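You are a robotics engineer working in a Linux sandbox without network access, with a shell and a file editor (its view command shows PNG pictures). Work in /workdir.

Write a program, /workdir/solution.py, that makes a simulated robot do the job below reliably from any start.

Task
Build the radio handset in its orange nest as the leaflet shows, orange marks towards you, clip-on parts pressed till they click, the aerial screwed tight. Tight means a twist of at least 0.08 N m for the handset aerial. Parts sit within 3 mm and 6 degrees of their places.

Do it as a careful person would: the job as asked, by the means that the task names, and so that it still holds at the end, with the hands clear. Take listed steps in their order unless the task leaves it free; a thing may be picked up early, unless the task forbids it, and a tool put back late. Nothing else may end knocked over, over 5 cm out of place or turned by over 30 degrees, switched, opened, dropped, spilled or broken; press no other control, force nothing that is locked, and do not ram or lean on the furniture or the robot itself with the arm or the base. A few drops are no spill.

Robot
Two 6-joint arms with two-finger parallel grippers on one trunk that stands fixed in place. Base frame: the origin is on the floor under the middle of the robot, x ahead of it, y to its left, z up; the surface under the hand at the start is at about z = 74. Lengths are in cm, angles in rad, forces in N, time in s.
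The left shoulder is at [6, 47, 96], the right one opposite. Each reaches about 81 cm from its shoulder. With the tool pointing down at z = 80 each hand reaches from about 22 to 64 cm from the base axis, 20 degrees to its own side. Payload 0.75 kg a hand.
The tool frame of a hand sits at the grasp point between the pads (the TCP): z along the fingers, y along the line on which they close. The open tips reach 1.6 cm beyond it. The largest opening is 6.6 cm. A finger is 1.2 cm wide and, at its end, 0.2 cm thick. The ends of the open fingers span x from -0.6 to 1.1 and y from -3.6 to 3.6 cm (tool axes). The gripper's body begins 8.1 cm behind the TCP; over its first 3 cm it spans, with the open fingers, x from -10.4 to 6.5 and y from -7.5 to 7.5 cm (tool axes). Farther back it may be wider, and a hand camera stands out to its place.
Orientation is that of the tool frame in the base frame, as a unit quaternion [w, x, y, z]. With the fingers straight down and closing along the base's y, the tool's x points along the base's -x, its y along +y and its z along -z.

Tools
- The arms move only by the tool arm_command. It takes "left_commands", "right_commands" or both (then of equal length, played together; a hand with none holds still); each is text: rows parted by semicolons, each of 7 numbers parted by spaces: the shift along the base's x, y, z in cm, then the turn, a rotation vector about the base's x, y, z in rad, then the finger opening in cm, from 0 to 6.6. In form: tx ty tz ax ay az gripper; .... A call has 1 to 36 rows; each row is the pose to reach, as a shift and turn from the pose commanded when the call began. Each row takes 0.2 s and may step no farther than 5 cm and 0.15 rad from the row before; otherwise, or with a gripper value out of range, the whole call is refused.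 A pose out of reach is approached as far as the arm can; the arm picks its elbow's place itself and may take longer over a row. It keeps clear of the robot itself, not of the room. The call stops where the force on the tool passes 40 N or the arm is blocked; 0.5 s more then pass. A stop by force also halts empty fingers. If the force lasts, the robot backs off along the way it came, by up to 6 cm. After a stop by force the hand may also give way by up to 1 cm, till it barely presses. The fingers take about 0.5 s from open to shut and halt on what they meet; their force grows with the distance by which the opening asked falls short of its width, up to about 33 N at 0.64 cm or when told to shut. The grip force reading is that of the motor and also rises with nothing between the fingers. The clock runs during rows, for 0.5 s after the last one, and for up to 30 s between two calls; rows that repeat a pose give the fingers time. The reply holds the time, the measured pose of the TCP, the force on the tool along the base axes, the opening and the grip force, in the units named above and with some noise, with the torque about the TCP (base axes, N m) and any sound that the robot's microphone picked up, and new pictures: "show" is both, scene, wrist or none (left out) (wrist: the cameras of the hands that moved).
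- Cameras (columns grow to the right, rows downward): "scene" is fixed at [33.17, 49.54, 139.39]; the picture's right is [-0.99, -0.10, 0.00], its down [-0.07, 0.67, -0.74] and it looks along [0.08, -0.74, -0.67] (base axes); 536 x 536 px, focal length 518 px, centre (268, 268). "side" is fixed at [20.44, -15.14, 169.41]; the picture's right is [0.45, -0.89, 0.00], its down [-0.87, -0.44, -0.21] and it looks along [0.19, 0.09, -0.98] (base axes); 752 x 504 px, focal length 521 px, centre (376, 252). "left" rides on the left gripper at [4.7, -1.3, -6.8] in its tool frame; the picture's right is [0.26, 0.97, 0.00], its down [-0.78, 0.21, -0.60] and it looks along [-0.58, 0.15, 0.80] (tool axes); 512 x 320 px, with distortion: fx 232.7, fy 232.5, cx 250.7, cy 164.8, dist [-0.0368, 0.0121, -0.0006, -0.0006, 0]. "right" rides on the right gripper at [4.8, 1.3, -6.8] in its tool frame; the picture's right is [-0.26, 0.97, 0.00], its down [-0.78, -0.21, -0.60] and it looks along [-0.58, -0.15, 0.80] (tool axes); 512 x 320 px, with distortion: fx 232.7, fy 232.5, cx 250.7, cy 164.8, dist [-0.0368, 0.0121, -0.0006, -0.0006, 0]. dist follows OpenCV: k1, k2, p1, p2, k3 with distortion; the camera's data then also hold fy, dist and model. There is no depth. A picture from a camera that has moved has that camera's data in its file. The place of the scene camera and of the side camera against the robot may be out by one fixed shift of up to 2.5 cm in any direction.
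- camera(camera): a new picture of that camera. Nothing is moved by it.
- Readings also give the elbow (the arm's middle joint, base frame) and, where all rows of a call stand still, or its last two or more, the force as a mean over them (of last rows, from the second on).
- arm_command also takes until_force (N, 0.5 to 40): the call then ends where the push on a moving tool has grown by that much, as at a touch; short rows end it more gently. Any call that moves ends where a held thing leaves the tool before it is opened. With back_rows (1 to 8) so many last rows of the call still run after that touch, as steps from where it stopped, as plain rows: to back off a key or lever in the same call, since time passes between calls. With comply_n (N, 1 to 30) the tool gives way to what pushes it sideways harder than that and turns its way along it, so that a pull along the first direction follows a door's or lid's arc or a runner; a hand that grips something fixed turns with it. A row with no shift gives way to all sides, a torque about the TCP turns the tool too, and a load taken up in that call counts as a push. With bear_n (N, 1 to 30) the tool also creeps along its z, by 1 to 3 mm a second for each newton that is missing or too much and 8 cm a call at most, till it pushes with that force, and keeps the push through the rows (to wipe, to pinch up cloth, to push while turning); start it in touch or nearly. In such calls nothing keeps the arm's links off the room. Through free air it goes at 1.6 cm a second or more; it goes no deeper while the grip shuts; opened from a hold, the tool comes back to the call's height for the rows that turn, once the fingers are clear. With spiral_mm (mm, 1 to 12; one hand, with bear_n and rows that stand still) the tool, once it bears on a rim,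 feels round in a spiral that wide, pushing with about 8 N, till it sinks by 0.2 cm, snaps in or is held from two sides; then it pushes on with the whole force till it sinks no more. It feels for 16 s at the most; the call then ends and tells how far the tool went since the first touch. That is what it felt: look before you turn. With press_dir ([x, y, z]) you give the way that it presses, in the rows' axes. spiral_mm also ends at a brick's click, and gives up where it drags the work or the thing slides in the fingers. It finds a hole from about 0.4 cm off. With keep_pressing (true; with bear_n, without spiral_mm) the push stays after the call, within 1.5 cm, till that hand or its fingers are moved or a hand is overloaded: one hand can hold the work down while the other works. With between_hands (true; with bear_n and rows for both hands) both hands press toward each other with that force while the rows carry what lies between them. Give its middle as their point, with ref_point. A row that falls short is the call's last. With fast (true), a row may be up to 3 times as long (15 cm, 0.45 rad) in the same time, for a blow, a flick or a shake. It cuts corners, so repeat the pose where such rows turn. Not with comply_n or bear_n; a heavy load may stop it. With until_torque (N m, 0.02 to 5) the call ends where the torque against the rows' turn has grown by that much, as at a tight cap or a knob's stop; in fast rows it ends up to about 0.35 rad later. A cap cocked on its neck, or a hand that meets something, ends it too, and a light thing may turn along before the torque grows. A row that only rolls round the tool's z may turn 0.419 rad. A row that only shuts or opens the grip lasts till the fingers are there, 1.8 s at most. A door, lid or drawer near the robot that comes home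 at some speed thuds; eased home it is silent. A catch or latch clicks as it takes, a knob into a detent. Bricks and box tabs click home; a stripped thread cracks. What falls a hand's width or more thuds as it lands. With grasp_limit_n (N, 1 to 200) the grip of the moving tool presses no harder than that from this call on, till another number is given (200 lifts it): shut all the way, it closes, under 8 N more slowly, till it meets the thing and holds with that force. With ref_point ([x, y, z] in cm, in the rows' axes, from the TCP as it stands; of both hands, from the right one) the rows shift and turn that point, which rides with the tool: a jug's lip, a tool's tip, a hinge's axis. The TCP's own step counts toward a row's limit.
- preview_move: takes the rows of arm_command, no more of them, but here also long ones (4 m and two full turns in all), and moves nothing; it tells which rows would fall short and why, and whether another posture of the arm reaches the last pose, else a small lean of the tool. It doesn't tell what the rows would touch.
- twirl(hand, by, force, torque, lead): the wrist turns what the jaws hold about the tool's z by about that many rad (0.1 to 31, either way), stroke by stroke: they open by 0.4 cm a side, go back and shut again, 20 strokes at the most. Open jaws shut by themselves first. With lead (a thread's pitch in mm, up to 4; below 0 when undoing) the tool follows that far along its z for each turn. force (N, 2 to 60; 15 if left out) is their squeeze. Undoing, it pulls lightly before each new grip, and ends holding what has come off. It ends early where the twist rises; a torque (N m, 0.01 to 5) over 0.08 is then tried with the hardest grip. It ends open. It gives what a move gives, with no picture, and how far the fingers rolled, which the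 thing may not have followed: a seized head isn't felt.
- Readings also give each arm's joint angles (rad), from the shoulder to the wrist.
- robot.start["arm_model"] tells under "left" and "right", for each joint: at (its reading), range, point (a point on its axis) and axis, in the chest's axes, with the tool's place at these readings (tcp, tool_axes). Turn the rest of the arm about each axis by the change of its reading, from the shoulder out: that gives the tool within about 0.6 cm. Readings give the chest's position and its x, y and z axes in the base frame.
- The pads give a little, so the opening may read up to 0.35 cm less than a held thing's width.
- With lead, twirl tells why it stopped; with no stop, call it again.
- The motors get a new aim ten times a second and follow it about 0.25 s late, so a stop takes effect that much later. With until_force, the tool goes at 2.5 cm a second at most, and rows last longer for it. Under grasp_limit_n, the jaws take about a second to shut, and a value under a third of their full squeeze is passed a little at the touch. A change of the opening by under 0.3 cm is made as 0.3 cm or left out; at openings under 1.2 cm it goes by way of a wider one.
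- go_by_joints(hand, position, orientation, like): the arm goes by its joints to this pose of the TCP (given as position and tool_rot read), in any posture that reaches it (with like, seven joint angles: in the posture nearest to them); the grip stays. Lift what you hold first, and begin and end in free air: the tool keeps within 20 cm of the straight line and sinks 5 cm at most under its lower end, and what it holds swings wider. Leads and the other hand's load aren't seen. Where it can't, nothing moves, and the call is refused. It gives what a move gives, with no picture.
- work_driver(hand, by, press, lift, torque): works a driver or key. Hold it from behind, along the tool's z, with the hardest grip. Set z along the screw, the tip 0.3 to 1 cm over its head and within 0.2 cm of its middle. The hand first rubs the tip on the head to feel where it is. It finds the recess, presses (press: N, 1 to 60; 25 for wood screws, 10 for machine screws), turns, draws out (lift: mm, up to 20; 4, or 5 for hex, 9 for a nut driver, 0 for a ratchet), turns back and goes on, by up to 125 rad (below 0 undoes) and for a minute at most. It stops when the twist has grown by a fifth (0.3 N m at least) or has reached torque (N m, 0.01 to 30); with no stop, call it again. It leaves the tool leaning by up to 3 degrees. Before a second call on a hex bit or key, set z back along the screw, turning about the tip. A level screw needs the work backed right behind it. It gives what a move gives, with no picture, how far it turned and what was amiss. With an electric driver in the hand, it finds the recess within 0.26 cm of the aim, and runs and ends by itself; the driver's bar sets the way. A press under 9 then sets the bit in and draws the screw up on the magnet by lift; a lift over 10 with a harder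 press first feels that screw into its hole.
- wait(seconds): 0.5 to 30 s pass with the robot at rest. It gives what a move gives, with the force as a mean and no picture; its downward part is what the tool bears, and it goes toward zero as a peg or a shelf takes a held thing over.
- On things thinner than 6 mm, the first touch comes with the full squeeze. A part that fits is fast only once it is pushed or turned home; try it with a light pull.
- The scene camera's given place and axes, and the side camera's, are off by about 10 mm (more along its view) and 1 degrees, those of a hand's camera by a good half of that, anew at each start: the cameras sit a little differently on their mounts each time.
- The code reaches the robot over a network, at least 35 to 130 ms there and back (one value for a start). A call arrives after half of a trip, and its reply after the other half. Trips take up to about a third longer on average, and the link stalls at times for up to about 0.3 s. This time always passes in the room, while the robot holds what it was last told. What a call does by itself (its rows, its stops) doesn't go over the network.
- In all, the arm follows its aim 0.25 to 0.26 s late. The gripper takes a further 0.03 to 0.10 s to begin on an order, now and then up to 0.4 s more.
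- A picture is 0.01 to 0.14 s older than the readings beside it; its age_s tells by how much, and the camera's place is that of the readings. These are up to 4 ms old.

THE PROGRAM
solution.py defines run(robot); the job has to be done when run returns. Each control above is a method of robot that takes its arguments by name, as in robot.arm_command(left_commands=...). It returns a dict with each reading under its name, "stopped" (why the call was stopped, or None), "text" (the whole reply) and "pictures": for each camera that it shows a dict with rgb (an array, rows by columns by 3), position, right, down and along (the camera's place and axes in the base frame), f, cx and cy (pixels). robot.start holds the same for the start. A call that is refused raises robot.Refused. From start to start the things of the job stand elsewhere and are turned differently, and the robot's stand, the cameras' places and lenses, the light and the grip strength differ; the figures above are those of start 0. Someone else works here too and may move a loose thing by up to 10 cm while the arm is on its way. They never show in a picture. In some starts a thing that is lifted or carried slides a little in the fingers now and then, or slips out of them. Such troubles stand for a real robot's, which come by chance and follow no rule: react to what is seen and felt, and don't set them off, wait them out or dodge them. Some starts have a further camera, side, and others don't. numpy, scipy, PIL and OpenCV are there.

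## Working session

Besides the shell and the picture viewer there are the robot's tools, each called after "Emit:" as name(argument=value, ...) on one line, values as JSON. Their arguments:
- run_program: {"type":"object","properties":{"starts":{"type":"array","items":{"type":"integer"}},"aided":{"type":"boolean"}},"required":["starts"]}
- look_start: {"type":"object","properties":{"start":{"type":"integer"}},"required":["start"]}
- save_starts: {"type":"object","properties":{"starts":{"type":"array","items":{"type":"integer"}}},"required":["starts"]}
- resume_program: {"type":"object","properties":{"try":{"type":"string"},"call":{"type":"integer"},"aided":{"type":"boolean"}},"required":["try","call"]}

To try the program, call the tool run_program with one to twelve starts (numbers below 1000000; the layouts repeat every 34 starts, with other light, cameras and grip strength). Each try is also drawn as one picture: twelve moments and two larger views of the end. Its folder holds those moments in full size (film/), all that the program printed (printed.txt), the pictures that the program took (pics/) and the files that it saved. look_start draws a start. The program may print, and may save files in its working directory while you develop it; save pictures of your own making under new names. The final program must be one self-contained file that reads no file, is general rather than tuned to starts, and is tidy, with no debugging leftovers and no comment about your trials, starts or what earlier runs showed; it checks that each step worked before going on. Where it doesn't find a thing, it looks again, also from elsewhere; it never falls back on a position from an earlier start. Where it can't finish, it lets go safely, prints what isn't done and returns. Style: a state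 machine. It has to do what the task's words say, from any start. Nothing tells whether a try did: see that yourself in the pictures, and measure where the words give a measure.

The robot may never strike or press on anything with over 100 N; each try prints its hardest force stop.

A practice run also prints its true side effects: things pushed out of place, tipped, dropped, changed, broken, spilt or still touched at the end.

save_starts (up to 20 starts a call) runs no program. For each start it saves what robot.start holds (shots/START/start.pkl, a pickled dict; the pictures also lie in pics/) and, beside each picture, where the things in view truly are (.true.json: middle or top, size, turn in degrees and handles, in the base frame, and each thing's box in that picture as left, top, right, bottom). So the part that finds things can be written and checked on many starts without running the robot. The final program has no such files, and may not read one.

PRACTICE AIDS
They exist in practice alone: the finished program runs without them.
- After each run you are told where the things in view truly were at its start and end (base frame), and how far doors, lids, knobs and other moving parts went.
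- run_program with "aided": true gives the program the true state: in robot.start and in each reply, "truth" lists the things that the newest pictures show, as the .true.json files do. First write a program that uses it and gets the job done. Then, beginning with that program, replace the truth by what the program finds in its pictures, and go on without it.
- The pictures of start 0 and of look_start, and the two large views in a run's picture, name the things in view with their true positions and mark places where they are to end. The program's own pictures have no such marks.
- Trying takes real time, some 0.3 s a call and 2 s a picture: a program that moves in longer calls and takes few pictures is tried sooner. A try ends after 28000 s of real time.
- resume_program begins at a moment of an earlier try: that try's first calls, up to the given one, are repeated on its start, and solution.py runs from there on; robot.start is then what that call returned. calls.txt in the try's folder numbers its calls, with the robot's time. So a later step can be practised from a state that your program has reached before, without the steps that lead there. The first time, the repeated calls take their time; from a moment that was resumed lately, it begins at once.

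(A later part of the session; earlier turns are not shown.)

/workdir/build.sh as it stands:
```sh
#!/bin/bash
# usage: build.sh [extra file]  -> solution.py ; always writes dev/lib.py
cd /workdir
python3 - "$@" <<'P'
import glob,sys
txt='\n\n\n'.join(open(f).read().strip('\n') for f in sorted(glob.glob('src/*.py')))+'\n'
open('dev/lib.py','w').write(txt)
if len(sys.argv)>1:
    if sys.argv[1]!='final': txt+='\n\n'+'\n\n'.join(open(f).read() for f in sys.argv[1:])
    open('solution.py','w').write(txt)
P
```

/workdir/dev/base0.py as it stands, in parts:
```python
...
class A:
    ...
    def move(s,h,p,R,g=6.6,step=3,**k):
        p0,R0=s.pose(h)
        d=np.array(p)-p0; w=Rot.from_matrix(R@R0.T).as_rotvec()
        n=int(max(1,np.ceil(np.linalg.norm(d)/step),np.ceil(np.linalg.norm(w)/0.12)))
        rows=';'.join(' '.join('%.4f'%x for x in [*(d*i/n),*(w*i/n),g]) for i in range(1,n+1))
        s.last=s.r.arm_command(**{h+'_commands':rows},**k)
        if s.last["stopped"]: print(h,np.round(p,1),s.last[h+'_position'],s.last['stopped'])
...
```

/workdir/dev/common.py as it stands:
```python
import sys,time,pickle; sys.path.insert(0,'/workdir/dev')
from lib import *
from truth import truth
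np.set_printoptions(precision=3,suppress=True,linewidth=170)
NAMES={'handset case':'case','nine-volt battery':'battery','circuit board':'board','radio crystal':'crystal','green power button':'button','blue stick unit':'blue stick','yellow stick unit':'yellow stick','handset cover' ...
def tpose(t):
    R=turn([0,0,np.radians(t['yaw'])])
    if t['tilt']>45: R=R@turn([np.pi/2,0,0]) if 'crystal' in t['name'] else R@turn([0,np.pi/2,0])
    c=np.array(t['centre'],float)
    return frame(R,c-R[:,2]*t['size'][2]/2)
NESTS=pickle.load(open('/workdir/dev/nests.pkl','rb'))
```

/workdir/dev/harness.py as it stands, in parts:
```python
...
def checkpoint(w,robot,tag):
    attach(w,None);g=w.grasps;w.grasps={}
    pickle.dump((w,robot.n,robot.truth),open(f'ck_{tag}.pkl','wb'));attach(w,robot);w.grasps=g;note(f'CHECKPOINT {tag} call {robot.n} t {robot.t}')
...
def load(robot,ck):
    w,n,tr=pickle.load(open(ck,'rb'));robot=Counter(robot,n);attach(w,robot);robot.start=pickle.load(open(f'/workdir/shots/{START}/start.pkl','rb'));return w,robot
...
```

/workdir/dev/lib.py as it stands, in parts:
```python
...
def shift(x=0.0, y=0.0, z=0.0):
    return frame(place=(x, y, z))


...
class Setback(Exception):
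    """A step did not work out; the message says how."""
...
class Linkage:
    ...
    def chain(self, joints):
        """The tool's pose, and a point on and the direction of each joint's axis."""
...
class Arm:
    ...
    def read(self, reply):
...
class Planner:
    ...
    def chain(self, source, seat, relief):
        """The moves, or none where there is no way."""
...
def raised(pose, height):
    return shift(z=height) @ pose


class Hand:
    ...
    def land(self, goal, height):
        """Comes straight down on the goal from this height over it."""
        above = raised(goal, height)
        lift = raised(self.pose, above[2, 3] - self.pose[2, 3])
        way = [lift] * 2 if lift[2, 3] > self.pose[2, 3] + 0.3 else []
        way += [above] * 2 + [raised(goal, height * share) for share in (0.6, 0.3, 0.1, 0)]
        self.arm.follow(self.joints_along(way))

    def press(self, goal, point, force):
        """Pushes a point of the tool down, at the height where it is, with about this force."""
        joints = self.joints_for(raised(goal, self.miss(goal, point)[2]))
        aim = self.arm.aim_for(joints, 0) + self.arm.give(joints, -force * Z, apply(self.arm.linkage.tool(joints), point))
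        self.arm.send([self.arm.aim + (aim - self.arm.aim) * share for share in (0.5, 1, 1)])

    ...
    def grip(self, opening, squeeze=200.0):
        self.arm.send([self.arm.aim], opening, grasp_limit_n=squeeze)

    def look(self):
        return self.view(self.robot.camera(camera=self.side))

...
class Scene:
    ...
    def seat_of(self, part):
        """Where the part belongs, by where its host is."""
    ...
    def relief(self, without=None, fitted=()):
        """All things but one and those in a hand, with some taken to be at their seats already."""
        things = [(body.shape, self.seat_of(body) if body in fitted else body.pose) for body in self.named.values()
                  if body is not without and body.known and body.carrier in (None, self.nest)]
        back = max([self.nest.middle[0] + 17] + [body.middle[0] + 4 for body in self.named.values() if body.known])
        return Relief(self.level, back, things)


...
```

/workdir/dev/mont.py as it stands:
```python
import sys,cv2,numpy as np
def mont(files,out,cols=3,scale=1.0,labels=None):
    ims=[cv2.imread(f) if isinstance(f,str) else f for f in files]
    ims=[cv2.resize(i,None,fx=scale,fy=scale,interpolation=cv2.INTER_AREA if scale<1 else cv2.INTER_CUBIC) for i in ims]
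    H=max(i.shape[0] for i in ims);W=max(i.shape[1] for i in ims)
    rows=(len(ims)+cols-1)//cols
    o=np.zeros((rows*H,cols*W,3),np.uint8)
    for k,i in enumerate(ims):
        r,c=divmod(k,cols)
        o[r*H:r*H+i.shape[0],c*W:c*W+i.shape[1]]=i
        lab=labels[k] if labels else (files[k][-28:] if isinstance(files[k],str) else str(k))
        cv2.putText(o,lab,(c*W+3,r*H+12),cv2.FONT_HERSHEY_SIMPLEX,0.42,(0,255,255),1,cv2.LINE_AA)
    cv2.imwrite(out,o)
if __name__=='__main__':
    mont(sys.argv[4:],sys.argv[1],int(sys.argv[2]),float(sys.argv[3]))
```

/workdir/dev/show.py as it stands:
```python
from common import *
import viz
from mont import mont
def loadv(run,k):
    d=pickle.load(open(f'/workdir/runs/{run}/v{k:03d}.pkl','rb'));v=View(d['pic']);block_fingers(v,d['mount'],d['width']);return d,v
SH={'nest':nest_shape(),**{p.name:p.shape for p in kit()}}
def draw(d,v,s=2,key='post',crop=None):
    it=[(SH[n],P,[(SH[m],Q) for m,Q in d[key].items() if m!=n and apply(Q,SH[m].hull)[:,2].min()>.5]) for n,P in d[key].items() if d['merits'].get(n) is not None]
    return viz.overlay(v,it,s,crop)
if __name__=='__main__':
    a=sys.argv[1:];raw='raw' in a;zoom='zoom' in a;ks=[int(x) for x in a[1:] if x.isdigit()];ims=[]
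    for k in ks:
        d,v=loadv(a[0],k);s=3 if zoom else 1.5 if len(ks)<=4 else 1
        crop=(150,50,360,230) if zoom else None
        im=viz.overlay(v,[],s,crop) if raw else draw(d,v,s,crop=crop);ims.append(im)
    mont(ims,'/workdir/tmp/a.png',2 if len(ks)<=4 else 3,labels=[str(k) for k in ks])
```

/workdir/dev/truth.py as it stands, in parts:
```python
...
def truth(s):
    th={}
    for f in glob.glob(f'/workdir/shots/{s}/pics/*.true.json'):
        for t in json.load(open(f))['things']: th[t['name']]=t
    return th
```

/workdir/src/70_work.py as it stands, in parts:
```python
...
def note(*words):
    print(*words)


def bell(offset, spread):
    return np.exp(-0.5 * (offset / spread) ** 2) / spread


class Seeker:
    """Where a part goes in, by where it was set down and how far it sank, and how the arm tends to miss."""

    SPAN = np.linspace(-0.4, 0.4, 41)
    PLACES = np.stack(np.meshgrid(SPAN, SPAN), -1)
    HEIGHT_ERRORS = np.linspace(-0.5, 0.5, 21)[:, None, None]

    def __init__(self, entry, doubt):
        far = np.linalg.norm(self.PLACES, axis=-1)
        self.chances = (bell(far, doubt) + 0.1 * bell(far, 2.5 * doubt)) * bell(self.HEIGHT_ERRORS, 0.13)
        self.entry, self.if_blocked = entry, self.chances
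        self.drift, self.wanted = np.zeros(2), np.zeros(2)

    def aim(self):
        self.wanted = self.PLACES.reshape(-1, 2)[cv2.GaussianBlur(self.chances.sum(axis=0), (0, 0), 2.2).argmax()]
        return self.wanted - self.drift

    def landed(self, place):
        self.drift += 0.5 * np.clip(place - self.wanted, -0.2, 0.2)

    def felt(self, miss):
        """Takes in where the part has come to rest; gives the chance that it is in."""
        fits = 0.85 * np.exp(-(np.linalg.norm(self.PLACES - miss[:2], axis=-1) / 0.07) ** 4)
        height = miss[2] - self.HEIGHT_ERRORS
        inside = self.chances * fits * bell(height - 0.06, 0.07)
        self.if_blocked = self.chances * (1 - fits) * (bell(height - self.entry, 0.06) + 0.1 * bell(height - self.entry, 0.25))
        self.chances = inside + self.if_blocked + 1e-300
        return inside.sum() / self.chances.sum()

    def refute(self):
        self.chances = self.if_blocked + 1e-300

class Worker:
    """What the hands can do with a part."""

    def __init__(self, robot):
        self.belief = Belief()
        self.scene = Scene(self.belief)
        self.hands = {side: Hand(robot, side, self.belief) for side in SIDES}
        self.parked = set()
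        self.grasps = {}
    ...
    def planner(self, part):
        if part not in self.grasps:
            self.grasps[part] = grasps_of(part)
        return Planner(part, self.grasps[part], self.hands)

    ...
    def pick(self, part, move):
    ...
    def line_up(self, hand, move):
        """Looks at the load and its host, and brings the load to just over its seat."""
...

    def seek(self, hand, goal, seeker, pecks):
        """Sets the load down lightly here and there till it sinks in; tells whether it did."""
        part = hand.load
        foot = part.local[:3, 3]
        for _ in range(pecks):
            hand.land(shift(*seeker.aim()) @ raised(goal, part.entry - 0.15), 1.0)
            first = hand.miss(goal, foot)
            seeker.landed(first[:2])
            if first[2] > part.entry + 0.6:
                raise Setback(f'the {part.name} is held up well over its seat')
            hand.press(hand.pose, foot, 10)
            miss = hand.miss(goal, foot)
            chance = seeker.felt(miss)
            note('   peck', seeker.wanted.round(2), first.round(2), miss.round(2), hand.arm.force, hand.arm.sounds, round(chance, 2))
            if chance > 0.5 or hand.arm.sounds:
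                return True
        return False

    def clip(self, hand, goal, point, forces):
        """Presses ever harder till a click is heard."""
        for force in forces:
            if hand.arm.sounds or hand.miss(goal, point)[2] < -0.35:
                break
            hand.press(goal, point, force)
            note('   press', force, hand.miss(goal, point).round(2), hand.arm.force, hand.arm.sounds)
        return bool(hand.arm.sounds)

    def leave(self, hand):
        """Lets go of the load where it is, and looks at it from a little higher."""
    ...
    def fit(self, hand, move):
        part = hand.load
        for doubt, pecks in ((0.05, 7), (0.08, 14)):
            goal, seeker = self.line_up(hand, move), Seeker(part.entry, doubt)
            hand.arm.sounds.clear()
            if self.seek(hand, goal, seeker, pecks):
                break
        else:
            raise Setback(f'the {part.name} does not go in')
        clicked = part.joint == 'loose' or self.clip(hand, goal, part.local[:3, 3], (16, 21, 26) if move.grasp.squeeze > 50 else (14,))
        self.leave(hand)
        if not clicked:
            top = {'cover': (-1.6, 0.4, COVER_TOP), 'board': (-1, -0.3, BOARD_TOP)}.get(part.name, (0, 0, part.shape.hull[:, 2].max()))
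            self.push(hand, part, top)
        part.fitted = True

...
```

```bash
cd /workdir; cat > dev/nt.sh <<'E'
#!/bin/bash
# nt.sh RUN_START from-pattern
sed -n "/$2/,\$p" /workdir/runs/$1/notes.txt | tr '\n' '\r' | sed 's/\]\r   see/]/g' | tr '\r' '\n' | grep -v '^    \|File "\|Traceback' | cut -c1-170
E
chmod +x dev/nt.sh; dev/nt.sh 024_start33 '==== case'; dev/nt.sh 024_start17 '==== case' | tail -32
```

```text
==== case t 52.3
plan [('right', 0, 0, 0.6, array([0. , 0. , 0.4]))]
   [v001] case:0.66 nest:0.91 cover:0.79 blue stick:0.78 button:0.75 blue cap:0.75 | [-0.    0.   -0.01  0.17  0.18  0.  ]
   miss [0.09 0.02 0.07]
   width 5.68 of 5.8 miss [0.12 0.1  0.06] 33.4
   [v002] case:0.67 nest:0.84 button:0.80 blue stick:0.80 | [ 0.   -0.    0.   -0.08  0.01  0.05]
   width 5.68
CHECKPOINT case_held call 17 t 66.6
   vantage [-0.  -3.   0.2]
   [v003] case:0.57 nest:0.89 cover:0.87 button:0.76 blue cap:0.98 | [-0. -0.  0. -0. -0. -0.]
   [v004] nest:0.78 case:0.57 cover:0.94 blue cap:0.99 | [-0. -0.  0.  0. -0. -0.]
   peck [0. 0.] [-0.06 -0.05  0.28] [-0.02 -0.01  0.07] [-3.3 -3.   4.6] [] 0.64
   [v005] nest:0.70 case:0.54 cover:0.93 board:0.47 button:0.75 blue cap:0.98 | [-0.01  0.    0.    0.01  0.01 -0.04]
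   seated off [-0.    0.    0.    0.02 -0.01  0.03]
   truth ([41.7, -8.0, 75.4], -90.0, 0)
CHECKPOINT case call 24 t 81.0
==== board t 81.0
plan [('left', 14, 15, 1.1, array([-0.1,  0. ,  0.7])), ('left', '', 30, 2.3, array([-1.3,  0. ,  0.7]))]
   [v006] board:0.67 nest:0.89 blue cap:0.83 | [-0.    0.   -0.    0.02 -0.02 -0.  ]
   miss [ 0.11 -0.04 -0.11]
   width 4.49 of 4.6 miss [ 0.12 -0.24 -0.07] 32.4
   [v007] board:0.60 blue cap:0.56 | [-0.01  0.01  0.   -0.19 -0.01  0.07]
   width 4.49
   [v008] board:0.56 nest:0.68 blue cap:0.88 | [ 0.    0.    0.   -0.    0.01 -0.02]
   miss [-0.13  0.09 -0.13]
   [v009] board:0.68 nest:0.68 blue cap:0.89 lens:0.83 | [-0.    0.    0.    0.01 -0.08 -0.02]
plan [('left', 29, 30, 2.2, array([-1.3,  0. ,  0.7]))]
   [v010] board:0.66 | [ 0.   -0.   -0.    0.01  0.05 -0.03]
   miss [0.1  0.01 0.06]
   width 4.49 of 4.6 miss [ 0.14 -0.01  0.1 ] 32.9
   [v011] board:0.68 | [-0.    0.   -0.   -0.03 -0.    0.05]
   width 4.49
CHECKPOINT board_held call 42 t 139.5
   vantage [ 0. -3.  0.]
   [v012] nest:0.78 board:0.62 case:0.63 cover:0.87 | [ 0.    0.01 -0.   -0.01  0.    0.  ]
   [v013] nest:0.75 board:0.61 case:0.60 cover:0.92 | [ 0. -0.  0.  0. -0. -0.]
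   peck [0. 0.] [ 0.12 -0.08  0.4 ] [0.06 0.01 0.18] [ 6.8 -8.5  8.5] [] 0.41
   peck [0.02 0.  ] [0.12 0.11 0.53] [0.07 0.12 0.43] [ 6.4 -7.1 10. ] [] 0.0
   peck [0.04 0.  ] [ 0.01 -0.06  0.45] [-0.01  0.05  0.19] [-1.3 -0.2  7.8] [] 0.78
   press 16 [-0.02  0.08  0.05] [-1.   0.1 14.2] ['snap']
   [v014] nest:0.75 case:0.67 board:0.63 cover:0.90 | [-0.01  0.    0.   -0.03 -0.    0.07]
   seated off [-0.    0.   -0.   -0.11 -0.01  0.12]
   truth ([41.7, -7.9, 76.6], -90.0, 0)
CHECKPOINT board call 54 t 163.8
==== crystal t 163.8
plan [('right', 7, 7, 1.2, array([0. , 0. , 0.7])), ('right', '', 45, 7.3, array([ 0. , -0.1,  0.8]))]
   [v015] nest:0.61 cover:0.49 crystal:0.49 | [-0.   -0.   -0.   -0.06 -0.   -0.06]
   miss [ 0.04 -0.02 -0.12]
   width 1.19 of 1.3 miss [ 0.14  0.06 -0.01] 33.3
   [v016] cover:0.49 nest:0.70 crystal:0.42 | [-0.   -0.    0.    0.   -0.01  0.1 ]
   width 1.19
   [v017] nest:0.71 case:0.47 board:0.69 crystal:0.51 | [-0.02  0.   -0.   -0.   -0.01  0.02]
   miss [-0.07  0.23 -0.06]
   [v018] nest:0.67 case:0.45 board:0.72 cover:0.88 blue stick:0.68 button:0.70 crystal:0.39 | [ 0.   -0.    0.   -0.09  0.   -0.11]
plan [('right', -45, 45, 7.3, array([ 0. , -0.1,  0.8]))]
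   [v019] nest:0.32 case:0.32 board:0.49 cover:0.40 battery:0.91 crystal:0.55 yellow cap:0.95 | [-0.   -0.   -0.    0.02  0.01 -0.  ]
   miss [-0.03 -0.02 -0.03]
   width 1.16 of 1.3 miss [-0.02 -0.03 -0.02] 33.0
   [v020] nest:0.30 case:0.40 cover:0.40 battery:0.89 crystal:0.67 yellow cap:0.97 | [ 0.05 -0.    0.   -0.   -0.   -0.1 ]
   width 1.16
CHECKPOINT crystal_held call 71 t 210.2
   vantage [0.  0.  0.2]
   [v021] nest:0.80 board:0.66 case:0.53 cover:0.93 crystal:0.65 | [ 0.01 -0.    0.   -0.    0.01 -0.01]
   peck [0. 0.] [0.05 0.13 0.52] [ 0.01 -0.02  0.23] [2.6 2.8 7.4] [] 0.35
   peck [0. 0.] [0.11 0.02 0.51] [-0.01 -0.11  0.25] [-0.5 -1.   7.9] [] 0.04
   peck [-0.02  0.04] [-0.1  -0.05  0.53] [-0.07  0.    0.51] [2.  2.6 9.7] [] 0.0
   peck [ 0.   -0.06] [-0.21 -0.11  0.51] [-0.2  -0.11  0.5 ] [1.4 0.9 7.6] [] 0.0
   peck [ 0.   -0.06] [ 0.06 -0.02  0.27] [ 0.1  -0.02  0.21] [1.1 3.2 7.7] [] 0.82
   press 16 [ 0.04 -0.09  0.1 ] [ 2.5  0.9 14.8] ['snap']
   [v022] nest:0.82 case:0.70 board:0.67 cover:0.94 crystal:0.57 | [ 0.01 -0.    0.   -0.02 -0.11 -0.04]
   seated off [ 0.01 -0.    0.    0.06 -0.09  0.06]
   truth ([42.9, -8.0, 77.7], 90.0, 0)
CHECKPOINT crystal call 87 t 242.6
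==== button t 242.6
   [v023]
inspect [(0.91, array([ 0.91,  0.42, -0.  ])), (0.91, array([ 0.9 ,  0.44, -0.  ])), (0.82, array([-0.9 , -0.43, -0.  ])), (0.82, array([-0.92, -0.4 ,  0.  ]))]
plan [('left', 37, -52, 7.6, array([0. , 0. , 1.3]))]
   [v024] nest:0.69 case:0.40 board:0.58 blue stick:0.63 button:0.39 blue cap:0.68 lens:0.85 | [-0.    0.   -0.   -0.01  0.    0.01]
lib.Setback: the button is not where it was

   [v002] case:0.60 | [-0.    0.01  0.    0.02  0.01  0.07]
   width 5.67
CHECKPOINT case_held call 19 t 73.0
   vantage [-0.  -5.   0.2]
   [v003] case:0.54 nest:0.83 cover:0.86 board:0.45 | [-0.   -0.02  0.    0.05  0.02 -0.11]
   [v004] nest:0.77 case:0.52 cover:0.87 board:0.57 | [-0. -0.  0. -0.  0. -0.]
   peck [0. 0.] [ 0.04 -0.07  0.22] [ 0.06 -0.07  0.22] [0.8 1.4 9.7] [] 0.09
   peck [0. 0.] [ 0.05 -0.09  0.24] [ 0.05 -0.09  0.23] [3.  2.6 9.9] [] 0.04
   peck [0.   0.02] [0.04 0.08 0.35] [0.05 0.05 0.34] [-2.2 -1.4  8.9] [] 0.0
   peck [-0.02  0.  ] [-0.04  0.03  0.46] [ 0.06 -0.04  0.2 ] [2.  2.3 6.9] [] 0.06
   peck [-0.04  0.  ] [-0.27 -0.21  0.58] [-0.28 -0.22  0.58] [7.6 7.1 9.9] [] 0.0
   peck [-0.02 -0.02] [0.04 0.01 0.35] [-0.01 -0.04  0.19] [8.1 8.9 7.7] [] 0.24
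   peck [-0.04  0.02] [0.15 0.15 0.48] [0.14 0.11 0.34] [-1.8 -2.3  7.5] [] 0.0
   vantage [-0.  -5.   0.2]
   [v005] case:0.63 nest:0.84 cover:0.83 board:0.54 | [-0.    0.02 -0.01 -0.04 -0.03 -0.1 ]
   [v006] nest:0.77 case:0.65 cover:0.86 board:0.62 | [ 0.    0.   -0.   -0.   -0.   -0.01]
   peck [0. 0.] [ 0.02 -0.    0.2 ] [-0.01 -0.05  0.08] [3.8 5.5 7.8] [] 0.36
   peck [ 0.   -0.04] [-0.03 -0.06  0.1 ] [-0.03 -0.07  0.09] [4.  4.1 9.2] [] 0.24
   peck [-0.02 -0.04] [-0.08 -0.12  0.33] [-0.04 -0.11  0.1 ] [3.3 3.7 5.7] [] 0.09
   peck [0.02 0.04] [-0.04 -0.07  0.1 ] [-0.01 -0.02  0.06] [4.8 6.  8.3] [] 0.05
   peck [0.02 0.06] [0.09 0.04 0.21] [ 0.03 -0.    0.05] [-1.4 -2.3  8.5] [] 0.02
   peck [-0.02  0.08] [0.02 0.1  0.18] [0.02 0.06 0.15] [1.9 1.4 7.1] [] 0.0
   peck [-0.08  0.06] [-0.27  0.1   0.45] [-0.27  0.09  0.45] [5. 4. 9.] [] 0.0
   peck [-0.08  0.06] [0.09 0.06 0.29] [ 0.03 -0.01  0.02] [4.3 5.3 7.5] [] 0.02
   peck [-0.08  0.06] [-0.14  0.    0.35] [-0.07 -0.1   0.06] [3.5 3.  4.2] [] 0.0
   peck [-0.08  0.06] [-0.06 -0.09  0.05] [-0.05 -0.09  0.04] [ 5.6  5.8 10. ] [] 0.0
   peck [-0.08  0.06] [0.01 0.28 0.24] [-0.    0.26  0.23] [ 2.7  2.8 11.1] [] 0.0
   peck [-0.08  0.06] [-0.03  0.    0.19] [-0.05 -0.04  0.02] [4.4 5.  7.2] [] 0.01
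   peck [-0.08  0.06] [-0.04  0.16  0.27] [-0.02  0.05  0.13] [ 2.5  1.8 10.2] [] 0.0
   peck [-0.12  0.04] [-0.09  0.18  0.33] [-0.01 -0.05  0.01] [4.2 5.6 8.5] [] 0.0
lib.Setback: the case does not go in
```

```bash
cd /workdir; dev/nt.sh 024_start13 '==== case'
```

```text
==== case t 55.4
plan [('right', 15, 15, 1.9, array([-0.1,  0. ,  0.4]))]
   [v001] case:0.78 board:0.86 button:0.44 lens:0.92 | [-0.    0.   -0.01 -0.36  0.39 -0.02]
   miss [ 0.02 -0.01  0.08]
   width 5.71 of 5.8 miss [0.1  0.04 0.04] 30.6
   [v002] case:0.52 board:0.80 lens:0.76 | [-0.    0.    0.   -0.14 -0.01  0.06]
   width 5.71
CHECKPOINT case_held call 17 t 70.4
   vantage [0.  3.  0.2]
   [v003] case:0.68 nest:0.89 cover:0.62 | [-0.   -0.    0.    0.01 -0.   -0.  ]
   [v004] nest:0.77 case:0.68 cover:0.76 | [-0. -0. -0.  0. -0.  0.]
   peck [0. 0.] [-0.03 -0.09  0.11] [-0.04 -0.13  0.03] [-3.9 -3.   9.2] [] 0.2
   peck [ 0.   -0.02] [0.06 0.05 0.24] [ 0.   -0.04  0.04] [1.6 1.7 8. ] [] 0.19
   peck [0.   0.02] [0.16 0.22 0.41] [ 0.01 -0.05  0.02] [1.2 2.2 8.4] [] 0.15
   peck [0.   0.04] [-0.03 -0.09  0.07] [-0.02 -0.1   0.04] [ 0.  -0.2  8.7] [] 0.08
   peck [0.   0.04] [-0.01 -0.02  0.2 ] [-0.03 -0.04  0.01] [-1.4 -2.3  6.7] [] 0.06
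   peck [0.02 0.04] [0.17 0.38 0.4 ] [0.09 0.36 0.23] [-1.3 -0.1  8.6] [] 0.0
   peck [-0.02 -0.06] [-0.04 -0.12  0.3 ] [-0.01 -0.13  0.16] [0.2 2.  7.1] [] 0.1
   vantage [0.  3.  0.2]
   [v005] nest:0.75 case:0.67 cover:0.61 | [-0.   -0.02 -0.    0.01 -0.   -0.  ]
   [v006] nest:0.66 case:0.68 cover:0.77 | [-0.  0.  0. -0.  0.  0.]
   peck [0. 0.] [-0.03 -0.09  0.08] [-0.04 -0.08  0.04] [0.6 1.6 7.3] [] 0.38
   peck [-0.02 -0.06] [-0.03 -0.12  0.04] [-0.04 -0.11  0.04] [2.3 1.8 9.8] [] 0.24
   peck [-0.02 -0.06] [0.12 0.23 0.41] [0.01 0.18 0.22] [0.5 1.5 7.8] [] 0.0
   peck [-0.04 -0.08] [-0.08 -0.13  0.23] [-0.06 -0.13  0.05] [2.4 2.8 7.8] [] 0.46
   peck [-0.04 -0.1 ] [ 0.12 -0.01  0.29] [-0.06 -0.11 -0.  ] [-1.3 -0.2  8.1] [] 0.57
   [v007] nest:0.88 case:0.64 cover:0.67 | [-0.    0.    0.   -0.01  0.01  0.03]
   seated off [-0.    0.   -0.    0.1  -0.05  0.02]
   truth ([41.7, -8.0, 75.4], -90.0, 0)
CHECKPOINT case call 48 t 129.6
==== board t 129.6
plan [('left', 29, 29, 2.8, array([0.2, 0. , 0.7]))]
   [v008] board:0.75 | [ 0.   -0.    0.    0.02  0.01 -0.01]
   miss [ 0.08 -0.01  0.11]
   width 4.48 of 4.6 miss [-0.   -0.12  0.14] 30.9
   [v009] board:0.68 | [ 0.01  0.   -0.    0.07  0.    0.04]
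   width 4.48
CHECKPOINT board_held call 54 t 149.4
   vantage [-4.   0.   0.2]
   [v010] nest:0.72 board:0.63 case:0.77 yellow stick:0.75 | [ 0.   -0.   -0.   -0.01  0.    0.01]
   [v011] nest:0.72 board:0.61 case:0.55 yellow stick:0.78 | [ 0. -0. -0.  0.  0. -0.]
   peck [0. 0.] [-0.16 -0.05  0.49] [-0.16 -0.05  0.49] [-5.5  7.2  8.4] [] 0.0
   peck [0. 0.] [ 0.16 -0.02  0.45] [0.11 0.05 0.2 ] [ 6.1 -6.4  8.8] [] 0.66
   press 16 [0.09 0.07 0.19] [-3.1  4.3 14.8] []
   press 21 [0.06 0.11 0.06] [ 2.4 -2.  20.1] ['snap']
   [v012] nest:0.76 board:0.68 case:0.54 yellow stick:0.80 | [ 0.    0.   -0.    0.03 -0.    0.02]
   seated off [ 0.    0.   -0.01 -0.06  0.04  0.08]
   truth ([41.7, -8.0, 76.6], -90.0, 0)
CHECKPOINT board call 65 t 173.4
==== cover t 173.4
plan [('right', 0, 0, 0.2, array([-0. ,  0. ,  1.6]))]
   [v013] cover:0.81 nest:0.26 case:0.48 board:0.38 aerial:0.90 battery:0.97 yellow stick:0.17 yellow cap:0.96 blue stick:0.95 | [-0.    0.   -0.    0.02  0.01 -0.03]
   miss [-0.01 -0.01  0.  ]
   width 5.63 of 5.8 miss [0.08 0.07 0.05] 7.7
   [v014] cover:0.65 nest:0.70 case:0.43 aerial:0.85 battery:0.97 yellow stick:0.21 yellow cap:0.96 blue stick:0.92 | [-0.01  0.01  0.   -0.13  0.   -0.07]
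   width 5.62
CHECKPOINT cover_held call 72 t 194.3
   vantage [-6.   0.1  1.1]
   [v015] cover:0.66 board:0.67 | [-0.   -0.    0.    0.01 -0.01  0.  ]
   [v016] cover:0.59 | [ 0.   -0.   -0.    0.03  0.    0.03]
   peck [0. 0.] [-0.07 -0.09  0.26] [-0.05 -0.1   0.18] [-6.  -6.2  6.6] [] 0.19
   peck [0. 0.] [-0.05  0.13  0.25] [-0.07  0.15  0.08] [1.4 1.3 7. ] [] 0.01
   peck [0. 0.] [-0.   -0.09  0.27] [ 0.   -0.09  0.13] [5.5 5.3 9.3] [] 0.01
   peck [0.   0.02] [ 0.08 -0.09  0.15] [ 0.09 -0.11  0.11] [-1.9 -1.8  8.8] [] 0.0
   peck [0.   0.02] [-0.07  0.1   0.19] [-0.08  0.14 -0.  ] [2.1 1.5 7.5] [] 0.0
   peck [0.   0.02] [ 0.   -0.02  0.3 ] [ 0.02 -0.09  0.12] [6.3 5.5 8.7] [] 0.0
   peck [0.   0.02] [-0.04 -0.11  0.13] [-0.01 -0.09  0.09] [-0.8 -2.2  8.4] [] 0.0
   vantage [-6.   0.1  1. ]
   [v017] cover:0.77 board:0.60 | [ 0.    0.02 -0.    0.01 -0.01  0.12]
   [v018] cover:0.64 | [ 0. -0. -0. -0. -0.  0.]
   peck [0. 0.] [-0.04  0.13  0.3 ] [-0.    0.12  0.17] [3.3 2.9 8. ] [] 0.18
   peck [0.   0.04] [ 0.11 -0.05  0.34] [ 0.11 -0.08  0.29] [4.2 4.2 9.2] [] 0.0
   peck [0. 0.] [-0.07 -0.09  0.34] [-0.07 -0.11  0.3 ] [3.5 4.1 8.4] [] 0.0
   peck [0. 0.] [-0.04  0.05  0.4 ] [-0.03  0.09  0.19] [-0.2 -0.5  6.6] [] 0.0
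   peck [ 0.   -0.02] [-0.03  0.06  0.33] [-0.01  0.09  0.19] [2.8 3.6 7.4] [] 0.0
   peck [ 0.   -0.02] [ 0.07 -0.13  0.33] [ 0.07 -0.15  0.27] [3.7 2.6 9.5] [] 0.0
   peck [ 0.   -0.02] [-0.04 -0.18  0.29] [-0.03 -0.16  0.27] [3.8 4.1 9.3] [] 0.0
   peck [ 0.   -0.02] [-0.04  0.07  0.34] [-0.02  0.08  0.18] [3.4 3.8 7.7] [] 0.0
   peck [ 0.   -0.02] [-0.05  0.03  0.31] [-0.02  0.09  0.16] [-1.3 -1.1  6.6] [] 0.0
   peck [ 0.   -0.02] [-0.03 -0.2   0.25] [ 0.   -0.17  0.24] [-5.  -6.   8.5] [] 0.0
   peck [ 0.   -0.02] [0.03 0.06 0.32] [-0.03  0.1   0.12] [4.8 6.3 6.2] [] 0.0
   peck [ 0.   -0.02] [-0.04  0.05  0.32] [-0.05  0.06  0.14] [-4.8 -4.   5.7] [] 0.0
   peck [ 0.02 -0.02] [-0.    0.06  0.26] [-0.03  0.06  0.12] [3.3 4.6 7. ] [] 0.0
   peck [ 0.02 -0.02] [ 0.09 -0.12  0.34] [ 0.09 -0.17  0.24] [-1.5 -1.6  8.3] [] 0.0
lib.Setback: the cover does not go in
```

```bash
cd /workdir/dev; python3 show.py 024_start33 23 24 21 22; cp ../tmp/a.png ../tmp/b.png; python3 show.py 024_start13 15 16 17 18
```

```text
(no output)
```

View /workdir/tmp/b.png

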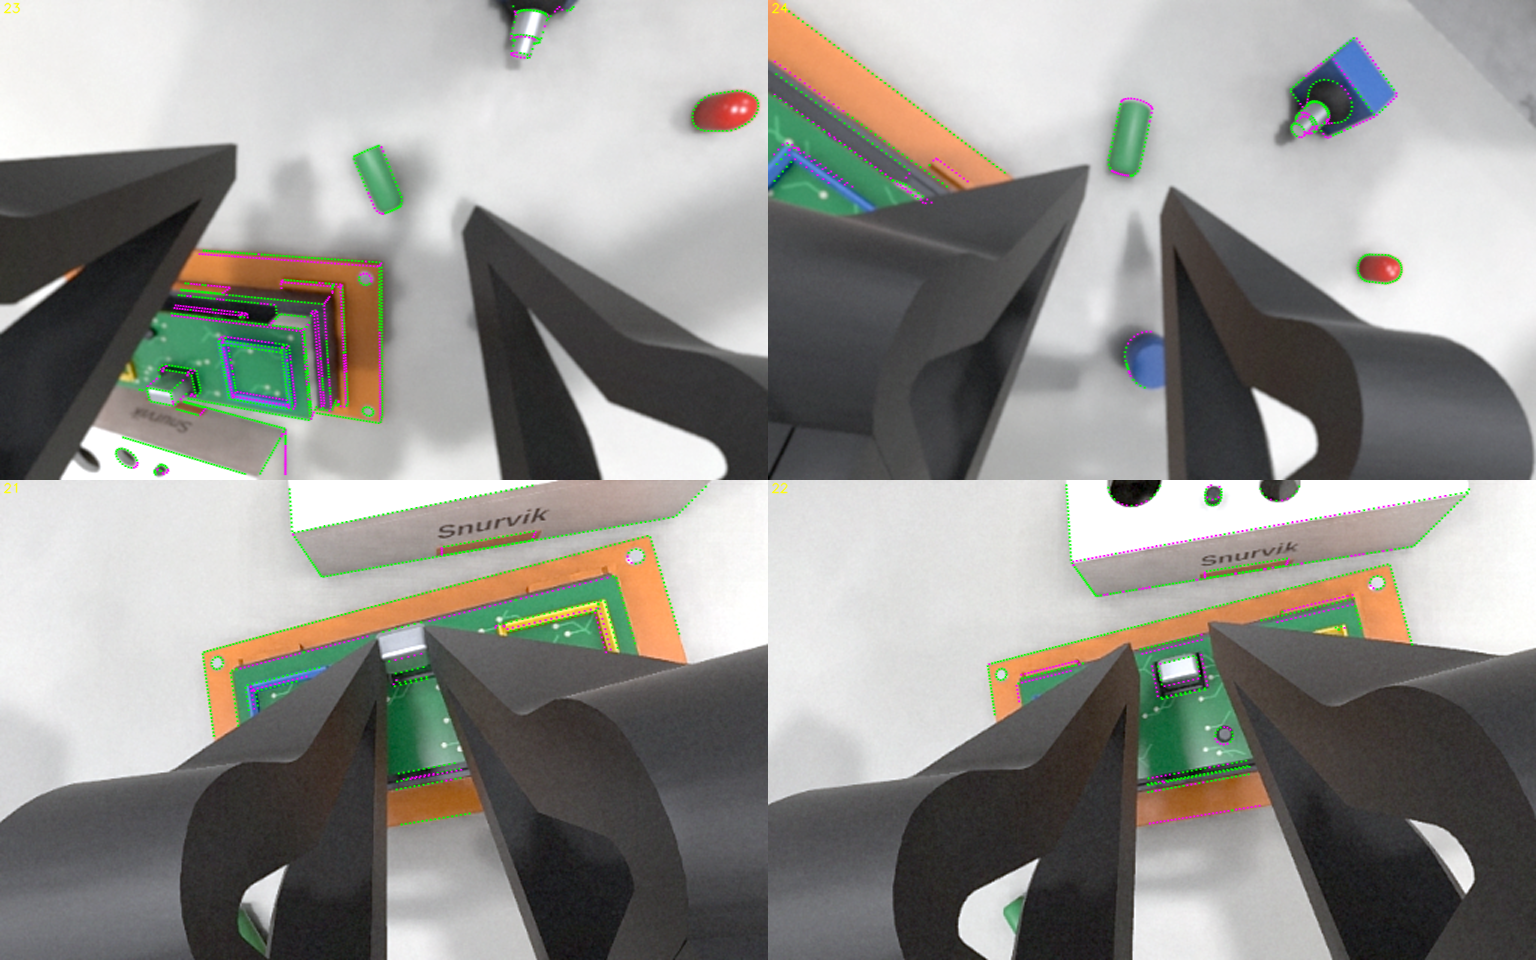

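View /workdir/tmp/a.png

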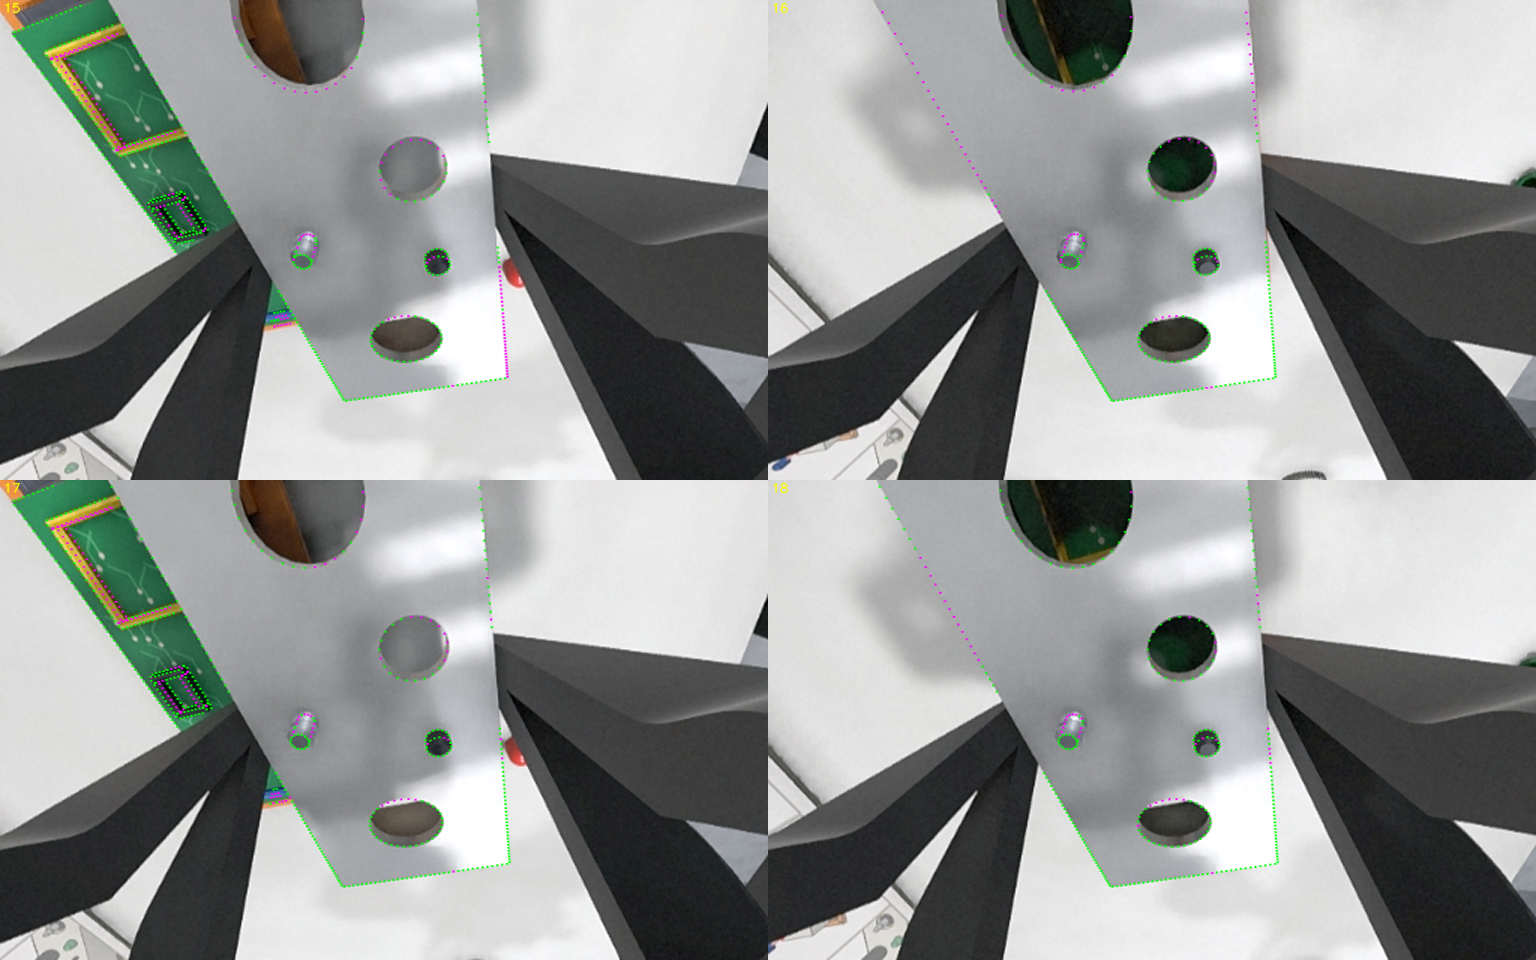

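```bash
cd /workdir
python3 - <<'E'
p='/workdir/src/70_work.py';s=open(p).read()
a=s.index('class Seeker');b=s.index('class Worker')
s=s[:a]+'''class Seeker:
    """Where to set a part down next, given where it has been blocked and how the arm tends to miss."""

    SPAN = np.linspace(-0.4, 0.4, 41)
    PLACES = np.stack(np.meshgrid(SPAN, SPAN), -1)

    def __init__(self, doubt):
        far = np.linalg.norm(self.PLACES, axis=-1)
        self.chances = bell(far, doubt) + 0.15 * bell(far, 2.5 * doubt)
        self.drift, self.wanted = np.zeros(2), np.zeros(2)

    def aim(self):
        self.wanted = self.PLACES.reshape(-1, 2)[cv2.GaussianBlur(self.chances, (0, 0), 2.2).argmax()]
        return self.wanted - self.drift

    def landed(self, place):
        self.drift += 0.5 * np.clip(place - self.wanted, -0.2, 0.2)

    def blocked(self, place):
        self.chances *= 1 - 0.85 * np.exp(-(np.linalg.norm(self.PLACES - place, axis=-1) / 0.08) ** 4)


'''+s[b:]
a=s.index('    def seek(');b=s.index('    def clip(')
s=s[:a]+'''    def peck(self, hand, goal, seeker):
        """Sets the load down lightly at the most promising place; gives how far from its seat it rests."""
        part = hand.load
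        foot = part.local[:3, 3]
        hand.land(shift(*seeker.aim()) @ raised(goal, part.entry - 0.15), 1.0)
        first = hand.miss(goal, foot)
        seeker.landed(first[:2])
        if first[2] > part.entry + 0.6:
            raise Setback(f'the {part.name} is held up well over its seat')
        hand.press(hand.pose, foot, 10)
        note('   peck', seeker.wanted.round(2), first.round(2), hand.miss(goal, foot).round(2), hand.arm.force, hand.arm.sounds)
        return hand.miss(goal, foot)

    def seek(self, hand, move):
        """Tries place after place till the load sinks in and, if it can be pressed hard enough, clicks."""
        part = hand.load
        foot = part.local[:3, 3]
        hand.arm.sounds.clear()
        for doubt, pecks in ((0.05, 7), (0.08, 14)):
            goal, seeker, highest = self.line_up(hand, move), Seeker(doubt), -np.inf
            for _ in range(pecks):
                miss = self.peck(hand, goal, seeker)
                highest = max(highest, min(miss[2], part.entry + 0.3))
                sunk = miss[2] < max(part.entry - 0.1, highest - 0.2)
                if part.joint == 'loose' and sunk and (miss[2] < 0.12 or np.linalg.norm(miss[:2]) < 0.15):
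                    return goal
                if part.joint == 'clip' and (sunk or hand.arm.sounds):
                    if move.grasp.squeeze < 50:
                        hand.grip(0.0)
                        note('   width', hand.arm.width)
                    if self.clip(hand, goal, foot, (16, 21, 26)) or hand.miss(goal, foot)[2] < -0.1:
                        return goal
                    if move.grasp.squeeze < 50:
                        hand.grip(0.0, move.grasp.squeeze)
                seeker.blocked(miss[:2])
        raise Setback(f'the {part.name} does not go in')

'''+s[b:]
s=s.replace("            hand.press(goal, point, force)\n","            hand.press(hand.pose, point, force)\n")
a=s.index('        for doubt, pecks in ((0.05, 7), (0.08, 14)):\n            goal, seeker = self');b=s.index('        self.leave(hand)\n')
s=s[:a]+"        self.seek(hand, move)\n        clicked = part.joint == 'loose' or bool(hand.arm.sounds)\n"+s[b:]
open(p,'w').write(s)
E
./build.sh
cat > solution.py <<'E'
import sys; sys.path.insert(0,'/workdir/dev')
from harness import *
def run(robot):
    d='/workdir/runs/024_start13/'
    w,robot=load(robot,d+'ck_cover_held.pkl');m=pickle.load(open(d+'move_cover.pkl','rb'));h=w.hands[m.side]
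    try:
        w.fit(h,m);t=robot.truth['cover'];note(t);checkpoint(w,robot,'cover')
        sc=w.scene;p=sc.named['aerial']
        ch=w.planner(p).chain(p.pose,sc.seat_of(p),sc.relief(without=p));m=ch[0];note(len(ch),m.side,m.grasp.pose,m.cost)
        w.pick(p,m);checkpoint(w,robot,'aerial_held');pickle.dump(m,open('move_aerial.pkl','wb'));h=w.hands[m.side]
        goal=w.line_up(h,m);checkpoint(w,robot,'aerial_above');sk=Seeker(.05)
        for k in range(6):
            miss=w.peck(h,goal,sk);sk.blocked(miss[:2]);v=h.look();note(robot.truth['aerial'])
    except Exception: note(traceback.format_exc())
E
grep CHECK runs/024_start13/notes.txt
```

```text
CHECKPOINT survey call 12 t 55.4
CHECKPOINT case_held call 17 t 70.4
CHECKPOINT case call 48 t 129.6
CHECKPOINT board_held call 54 t 149.4
CHECKPOINT board call 65 t 173.4
CHECKPOINT cover_held call 72 t 194.3
```

Emit:
resume_program(try="024_start13", call=72, aided=true)

```text
start 13: the program ran to its end; ended at 253 s after 30 calls; force stops 0; side effects: handset aerial is still touched; picture: runs/025_start13/film.png
truly, at the start (base frame, cm): handset case middle [27.0, 13.2, 74.8], turned -82.0 degrees; nine-volt battery middle [38.4, -31.9, 74.8], turned 44.0 degrees; circuit board middle [40.7, 15.8, 74.8], turned 177.0 degrees; radio crystal middle [49.8, -27.6, 74.4], turned 80.0 degrees; green power button middle [25.1, -1.0, 74.6], turned 159.0 degrees; blue stick unit middle [54.9, -18.0, 75.3], turned 4.0 degrees; yellow stick unit middle [32.8, -12.0, 75.3], turned 107.0 degrees; handset cover middle [34.1, -22.6, 76.0], turned -164.0 degrees; handset aerial middle [49.8, -22.9, 78.5], turned -53.0 degrees; red lamp lens middle [30.2, 0.4, 74.7], turned 38.0 degrees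; blue thumb cap middle [23.8, -21.2, 74.7], turned 166.0 degrees; yellow thumb cap middle [31.3, -30.4, 74.7], turned -65.0 degrees; new white gear middle [35.2, 30.5, 75.1], turned -90.0 degrees; handset leaflet middle [72.6, -3.8, 87.3], turned -100.0 degrees; green gear middle [42.2, 40.9, 76.2], turned -90.0 degrees; orange gear middle [42.2, 44.2, 75.9], turned -90.0 degrees
truly, at the end (base frame, cm): handset case middle [41.8, -8.0, 75.4], turned -90.0 degrees; nine-volt battery middle [38.4, -31.9, 74.8], turned 44.0 degrees; circuit board middle [41.8, -8.0, 76.6], turned -90.0 degrees; green power button middle [25.1, -1.0, 74.6], turned 159.0 degrees; blue stick unit middle [54.9, -18.0, 75.3], turned 4.0 degrees; yellow stick unit middle [32.8, -12.0, 75.3], turned 107.0 degrees; handset cover middle [41.8, -8.0, 77.8], turned -90.0 degrees; handset aerial middle [43.0, -8.5, 84.2], turned 0.0 degrees; red lamp lens middle [30.2, 0.4, 74.7], turned 38.0 degrees; blue thumb cap middle [23.8, -21.2, 74.7], turned 166.0 degrees; yellow thumb cap middle [31.3, -30.4, 74.7], turned -65.0 degrees; red thumb nut middle [42.2, 47.0, 80.3], turned -90.0 degrees; clear bridge middle [42.2, 47.0, 79.1], turned -90.0 degrees; blue gear middle [42.2, 47.0, 76.8], turned -90.0 degrees; green gear middle [42.2, 40.9, 76.2], turned -90.0 degrees; orange gear middle [42.2, 44.2, 75.9], turned -90.0 degrees
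```

```bash
cd /workdir; dev/nt.sh 025_start13 '.' | cut -c1-150; cd dev; python3 show.py 025_start13 3 4 5 6 7 8
```

```text
   vantage [-6.   0.1  1.1]
   [v001] cover:0.66 board:0.66 | [-0.   -0.    0.    0.01 -0.01  0.  ]
   [v002] cover:0.60 | [ 0.   -0.   -0.    0.03  0.    0.03]
   peck [0. 0.] [ 0.02 -0.08  0.2 ] [ 0.02 -0.08  0.16] [ 3.5  4.7 10.6] []
   width 5.69
   press 16 [ 0.03 -0.11  0.1 ] [-2.6 -2.9 14.8] []
   press 21 [ 0.04 -0.11  0.1 ] [-3.6 -5.3 20.8] []
   press 26 [ 0.03 -0.11  0.1 ] [-6.9 -8.1 27.1] []
   peck [0.   0.02] [-0.11 -0.07  0.18] [-0.32 -0.34 -0.51] [1.5 1.4 1.6] []
   width 5.69
   [v003] nest:0.71 cover:0.21 | [0. 0. 0. 0. 0. 0.]
   seated off [-0.01 -0.02  0.    0.45 -0.32 -0.6 ]
   push 0.0 0.0
   landed [0.02 0.07 0.73]
   press 12 [0.03 0.05 0.73] [-0.7 -1.8 13.1] []
   press 19 [0.02 0.04 0.72] [-2.2 -2.4 19.5] []
   press 26 [-0.03 -0.01  0.61] [-0.1 -1.5 26.9] ['snap']
{'name': 'handset cover', 'centre': [41.7, -8.0, 77.8], 'size': [14.0, 5.8, 4.0], 'yaw': -90.0, 'tilt': 0, 'foot_top_z': [75.8, 79.8]}
CHECKPOINT cover call 95 t 232.1
1 right [[-1.    0.    0.    0.34]
 [ 0.    1.    0.    0.  ]
 [-0.    0.   -1.    2.05]
 [ 0.    0.    0.    1.  ]] 0.6743306189059398
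   [v004] aerial:0.49 nest:0.46 cover:0.35 case:0.07 battery:0.28 blue stick:0.50 yellow stick:0.35 crystal:0.46 | [-0.   -0.   -0.01 -0.11 -0.16  0.0
   miss [0.04 0.03 0.13]
   width 1.87 of 1.9 miss [-0.09 -0.07 -0.03] 31.0
   [v005] aerial:0.64 nest:0.40 cover:0.61 battery:0.20 blue stick:0.75 crystal:0.41 | [-0.02 -0.02 -0.    0.33  0.    0.05]
   width 1.87
CHECKPOINT aerial_held call 100 t 244.8
   vantage [0.  0.  0.2]
   [v006] aerial:0.62 nest:0.27 cover:0.38 case:0.49 yellow stick:0.42 | [ 0.   -0.01 -0.    0.01  0.02  0.06]
CHECKPOINT aerial_above call 101 t 250.0
lib.Setback: the aerial is held up well over its seat
Traceback (most recent call last):
  File "/workdir/dev/show.py", line 13, in <module>
    d,v=loadv(a[0],k);s=3 if zoom else 1.5 if len(ks)<=4 else 1
        ~~~~~^^^^^^^^
  File "/workdir/dev/show.py", line 5, in loadv
    d=pickle.load(open(f'/workdir/runs/{run}/v{k:03d}.pkl','rb'));v=View(d['pic']);block_fingers(v,d['mount'],d['width']);return d,v
                  ~~~~^^^^^^^^^^^^^^^^^^^^^^^^^^^^^^^^^^^^^^^^^^
FileNotFoundError: [Errno 2] No such file or directory: '/workdir/runs/025_start13/v007.pkl'
```

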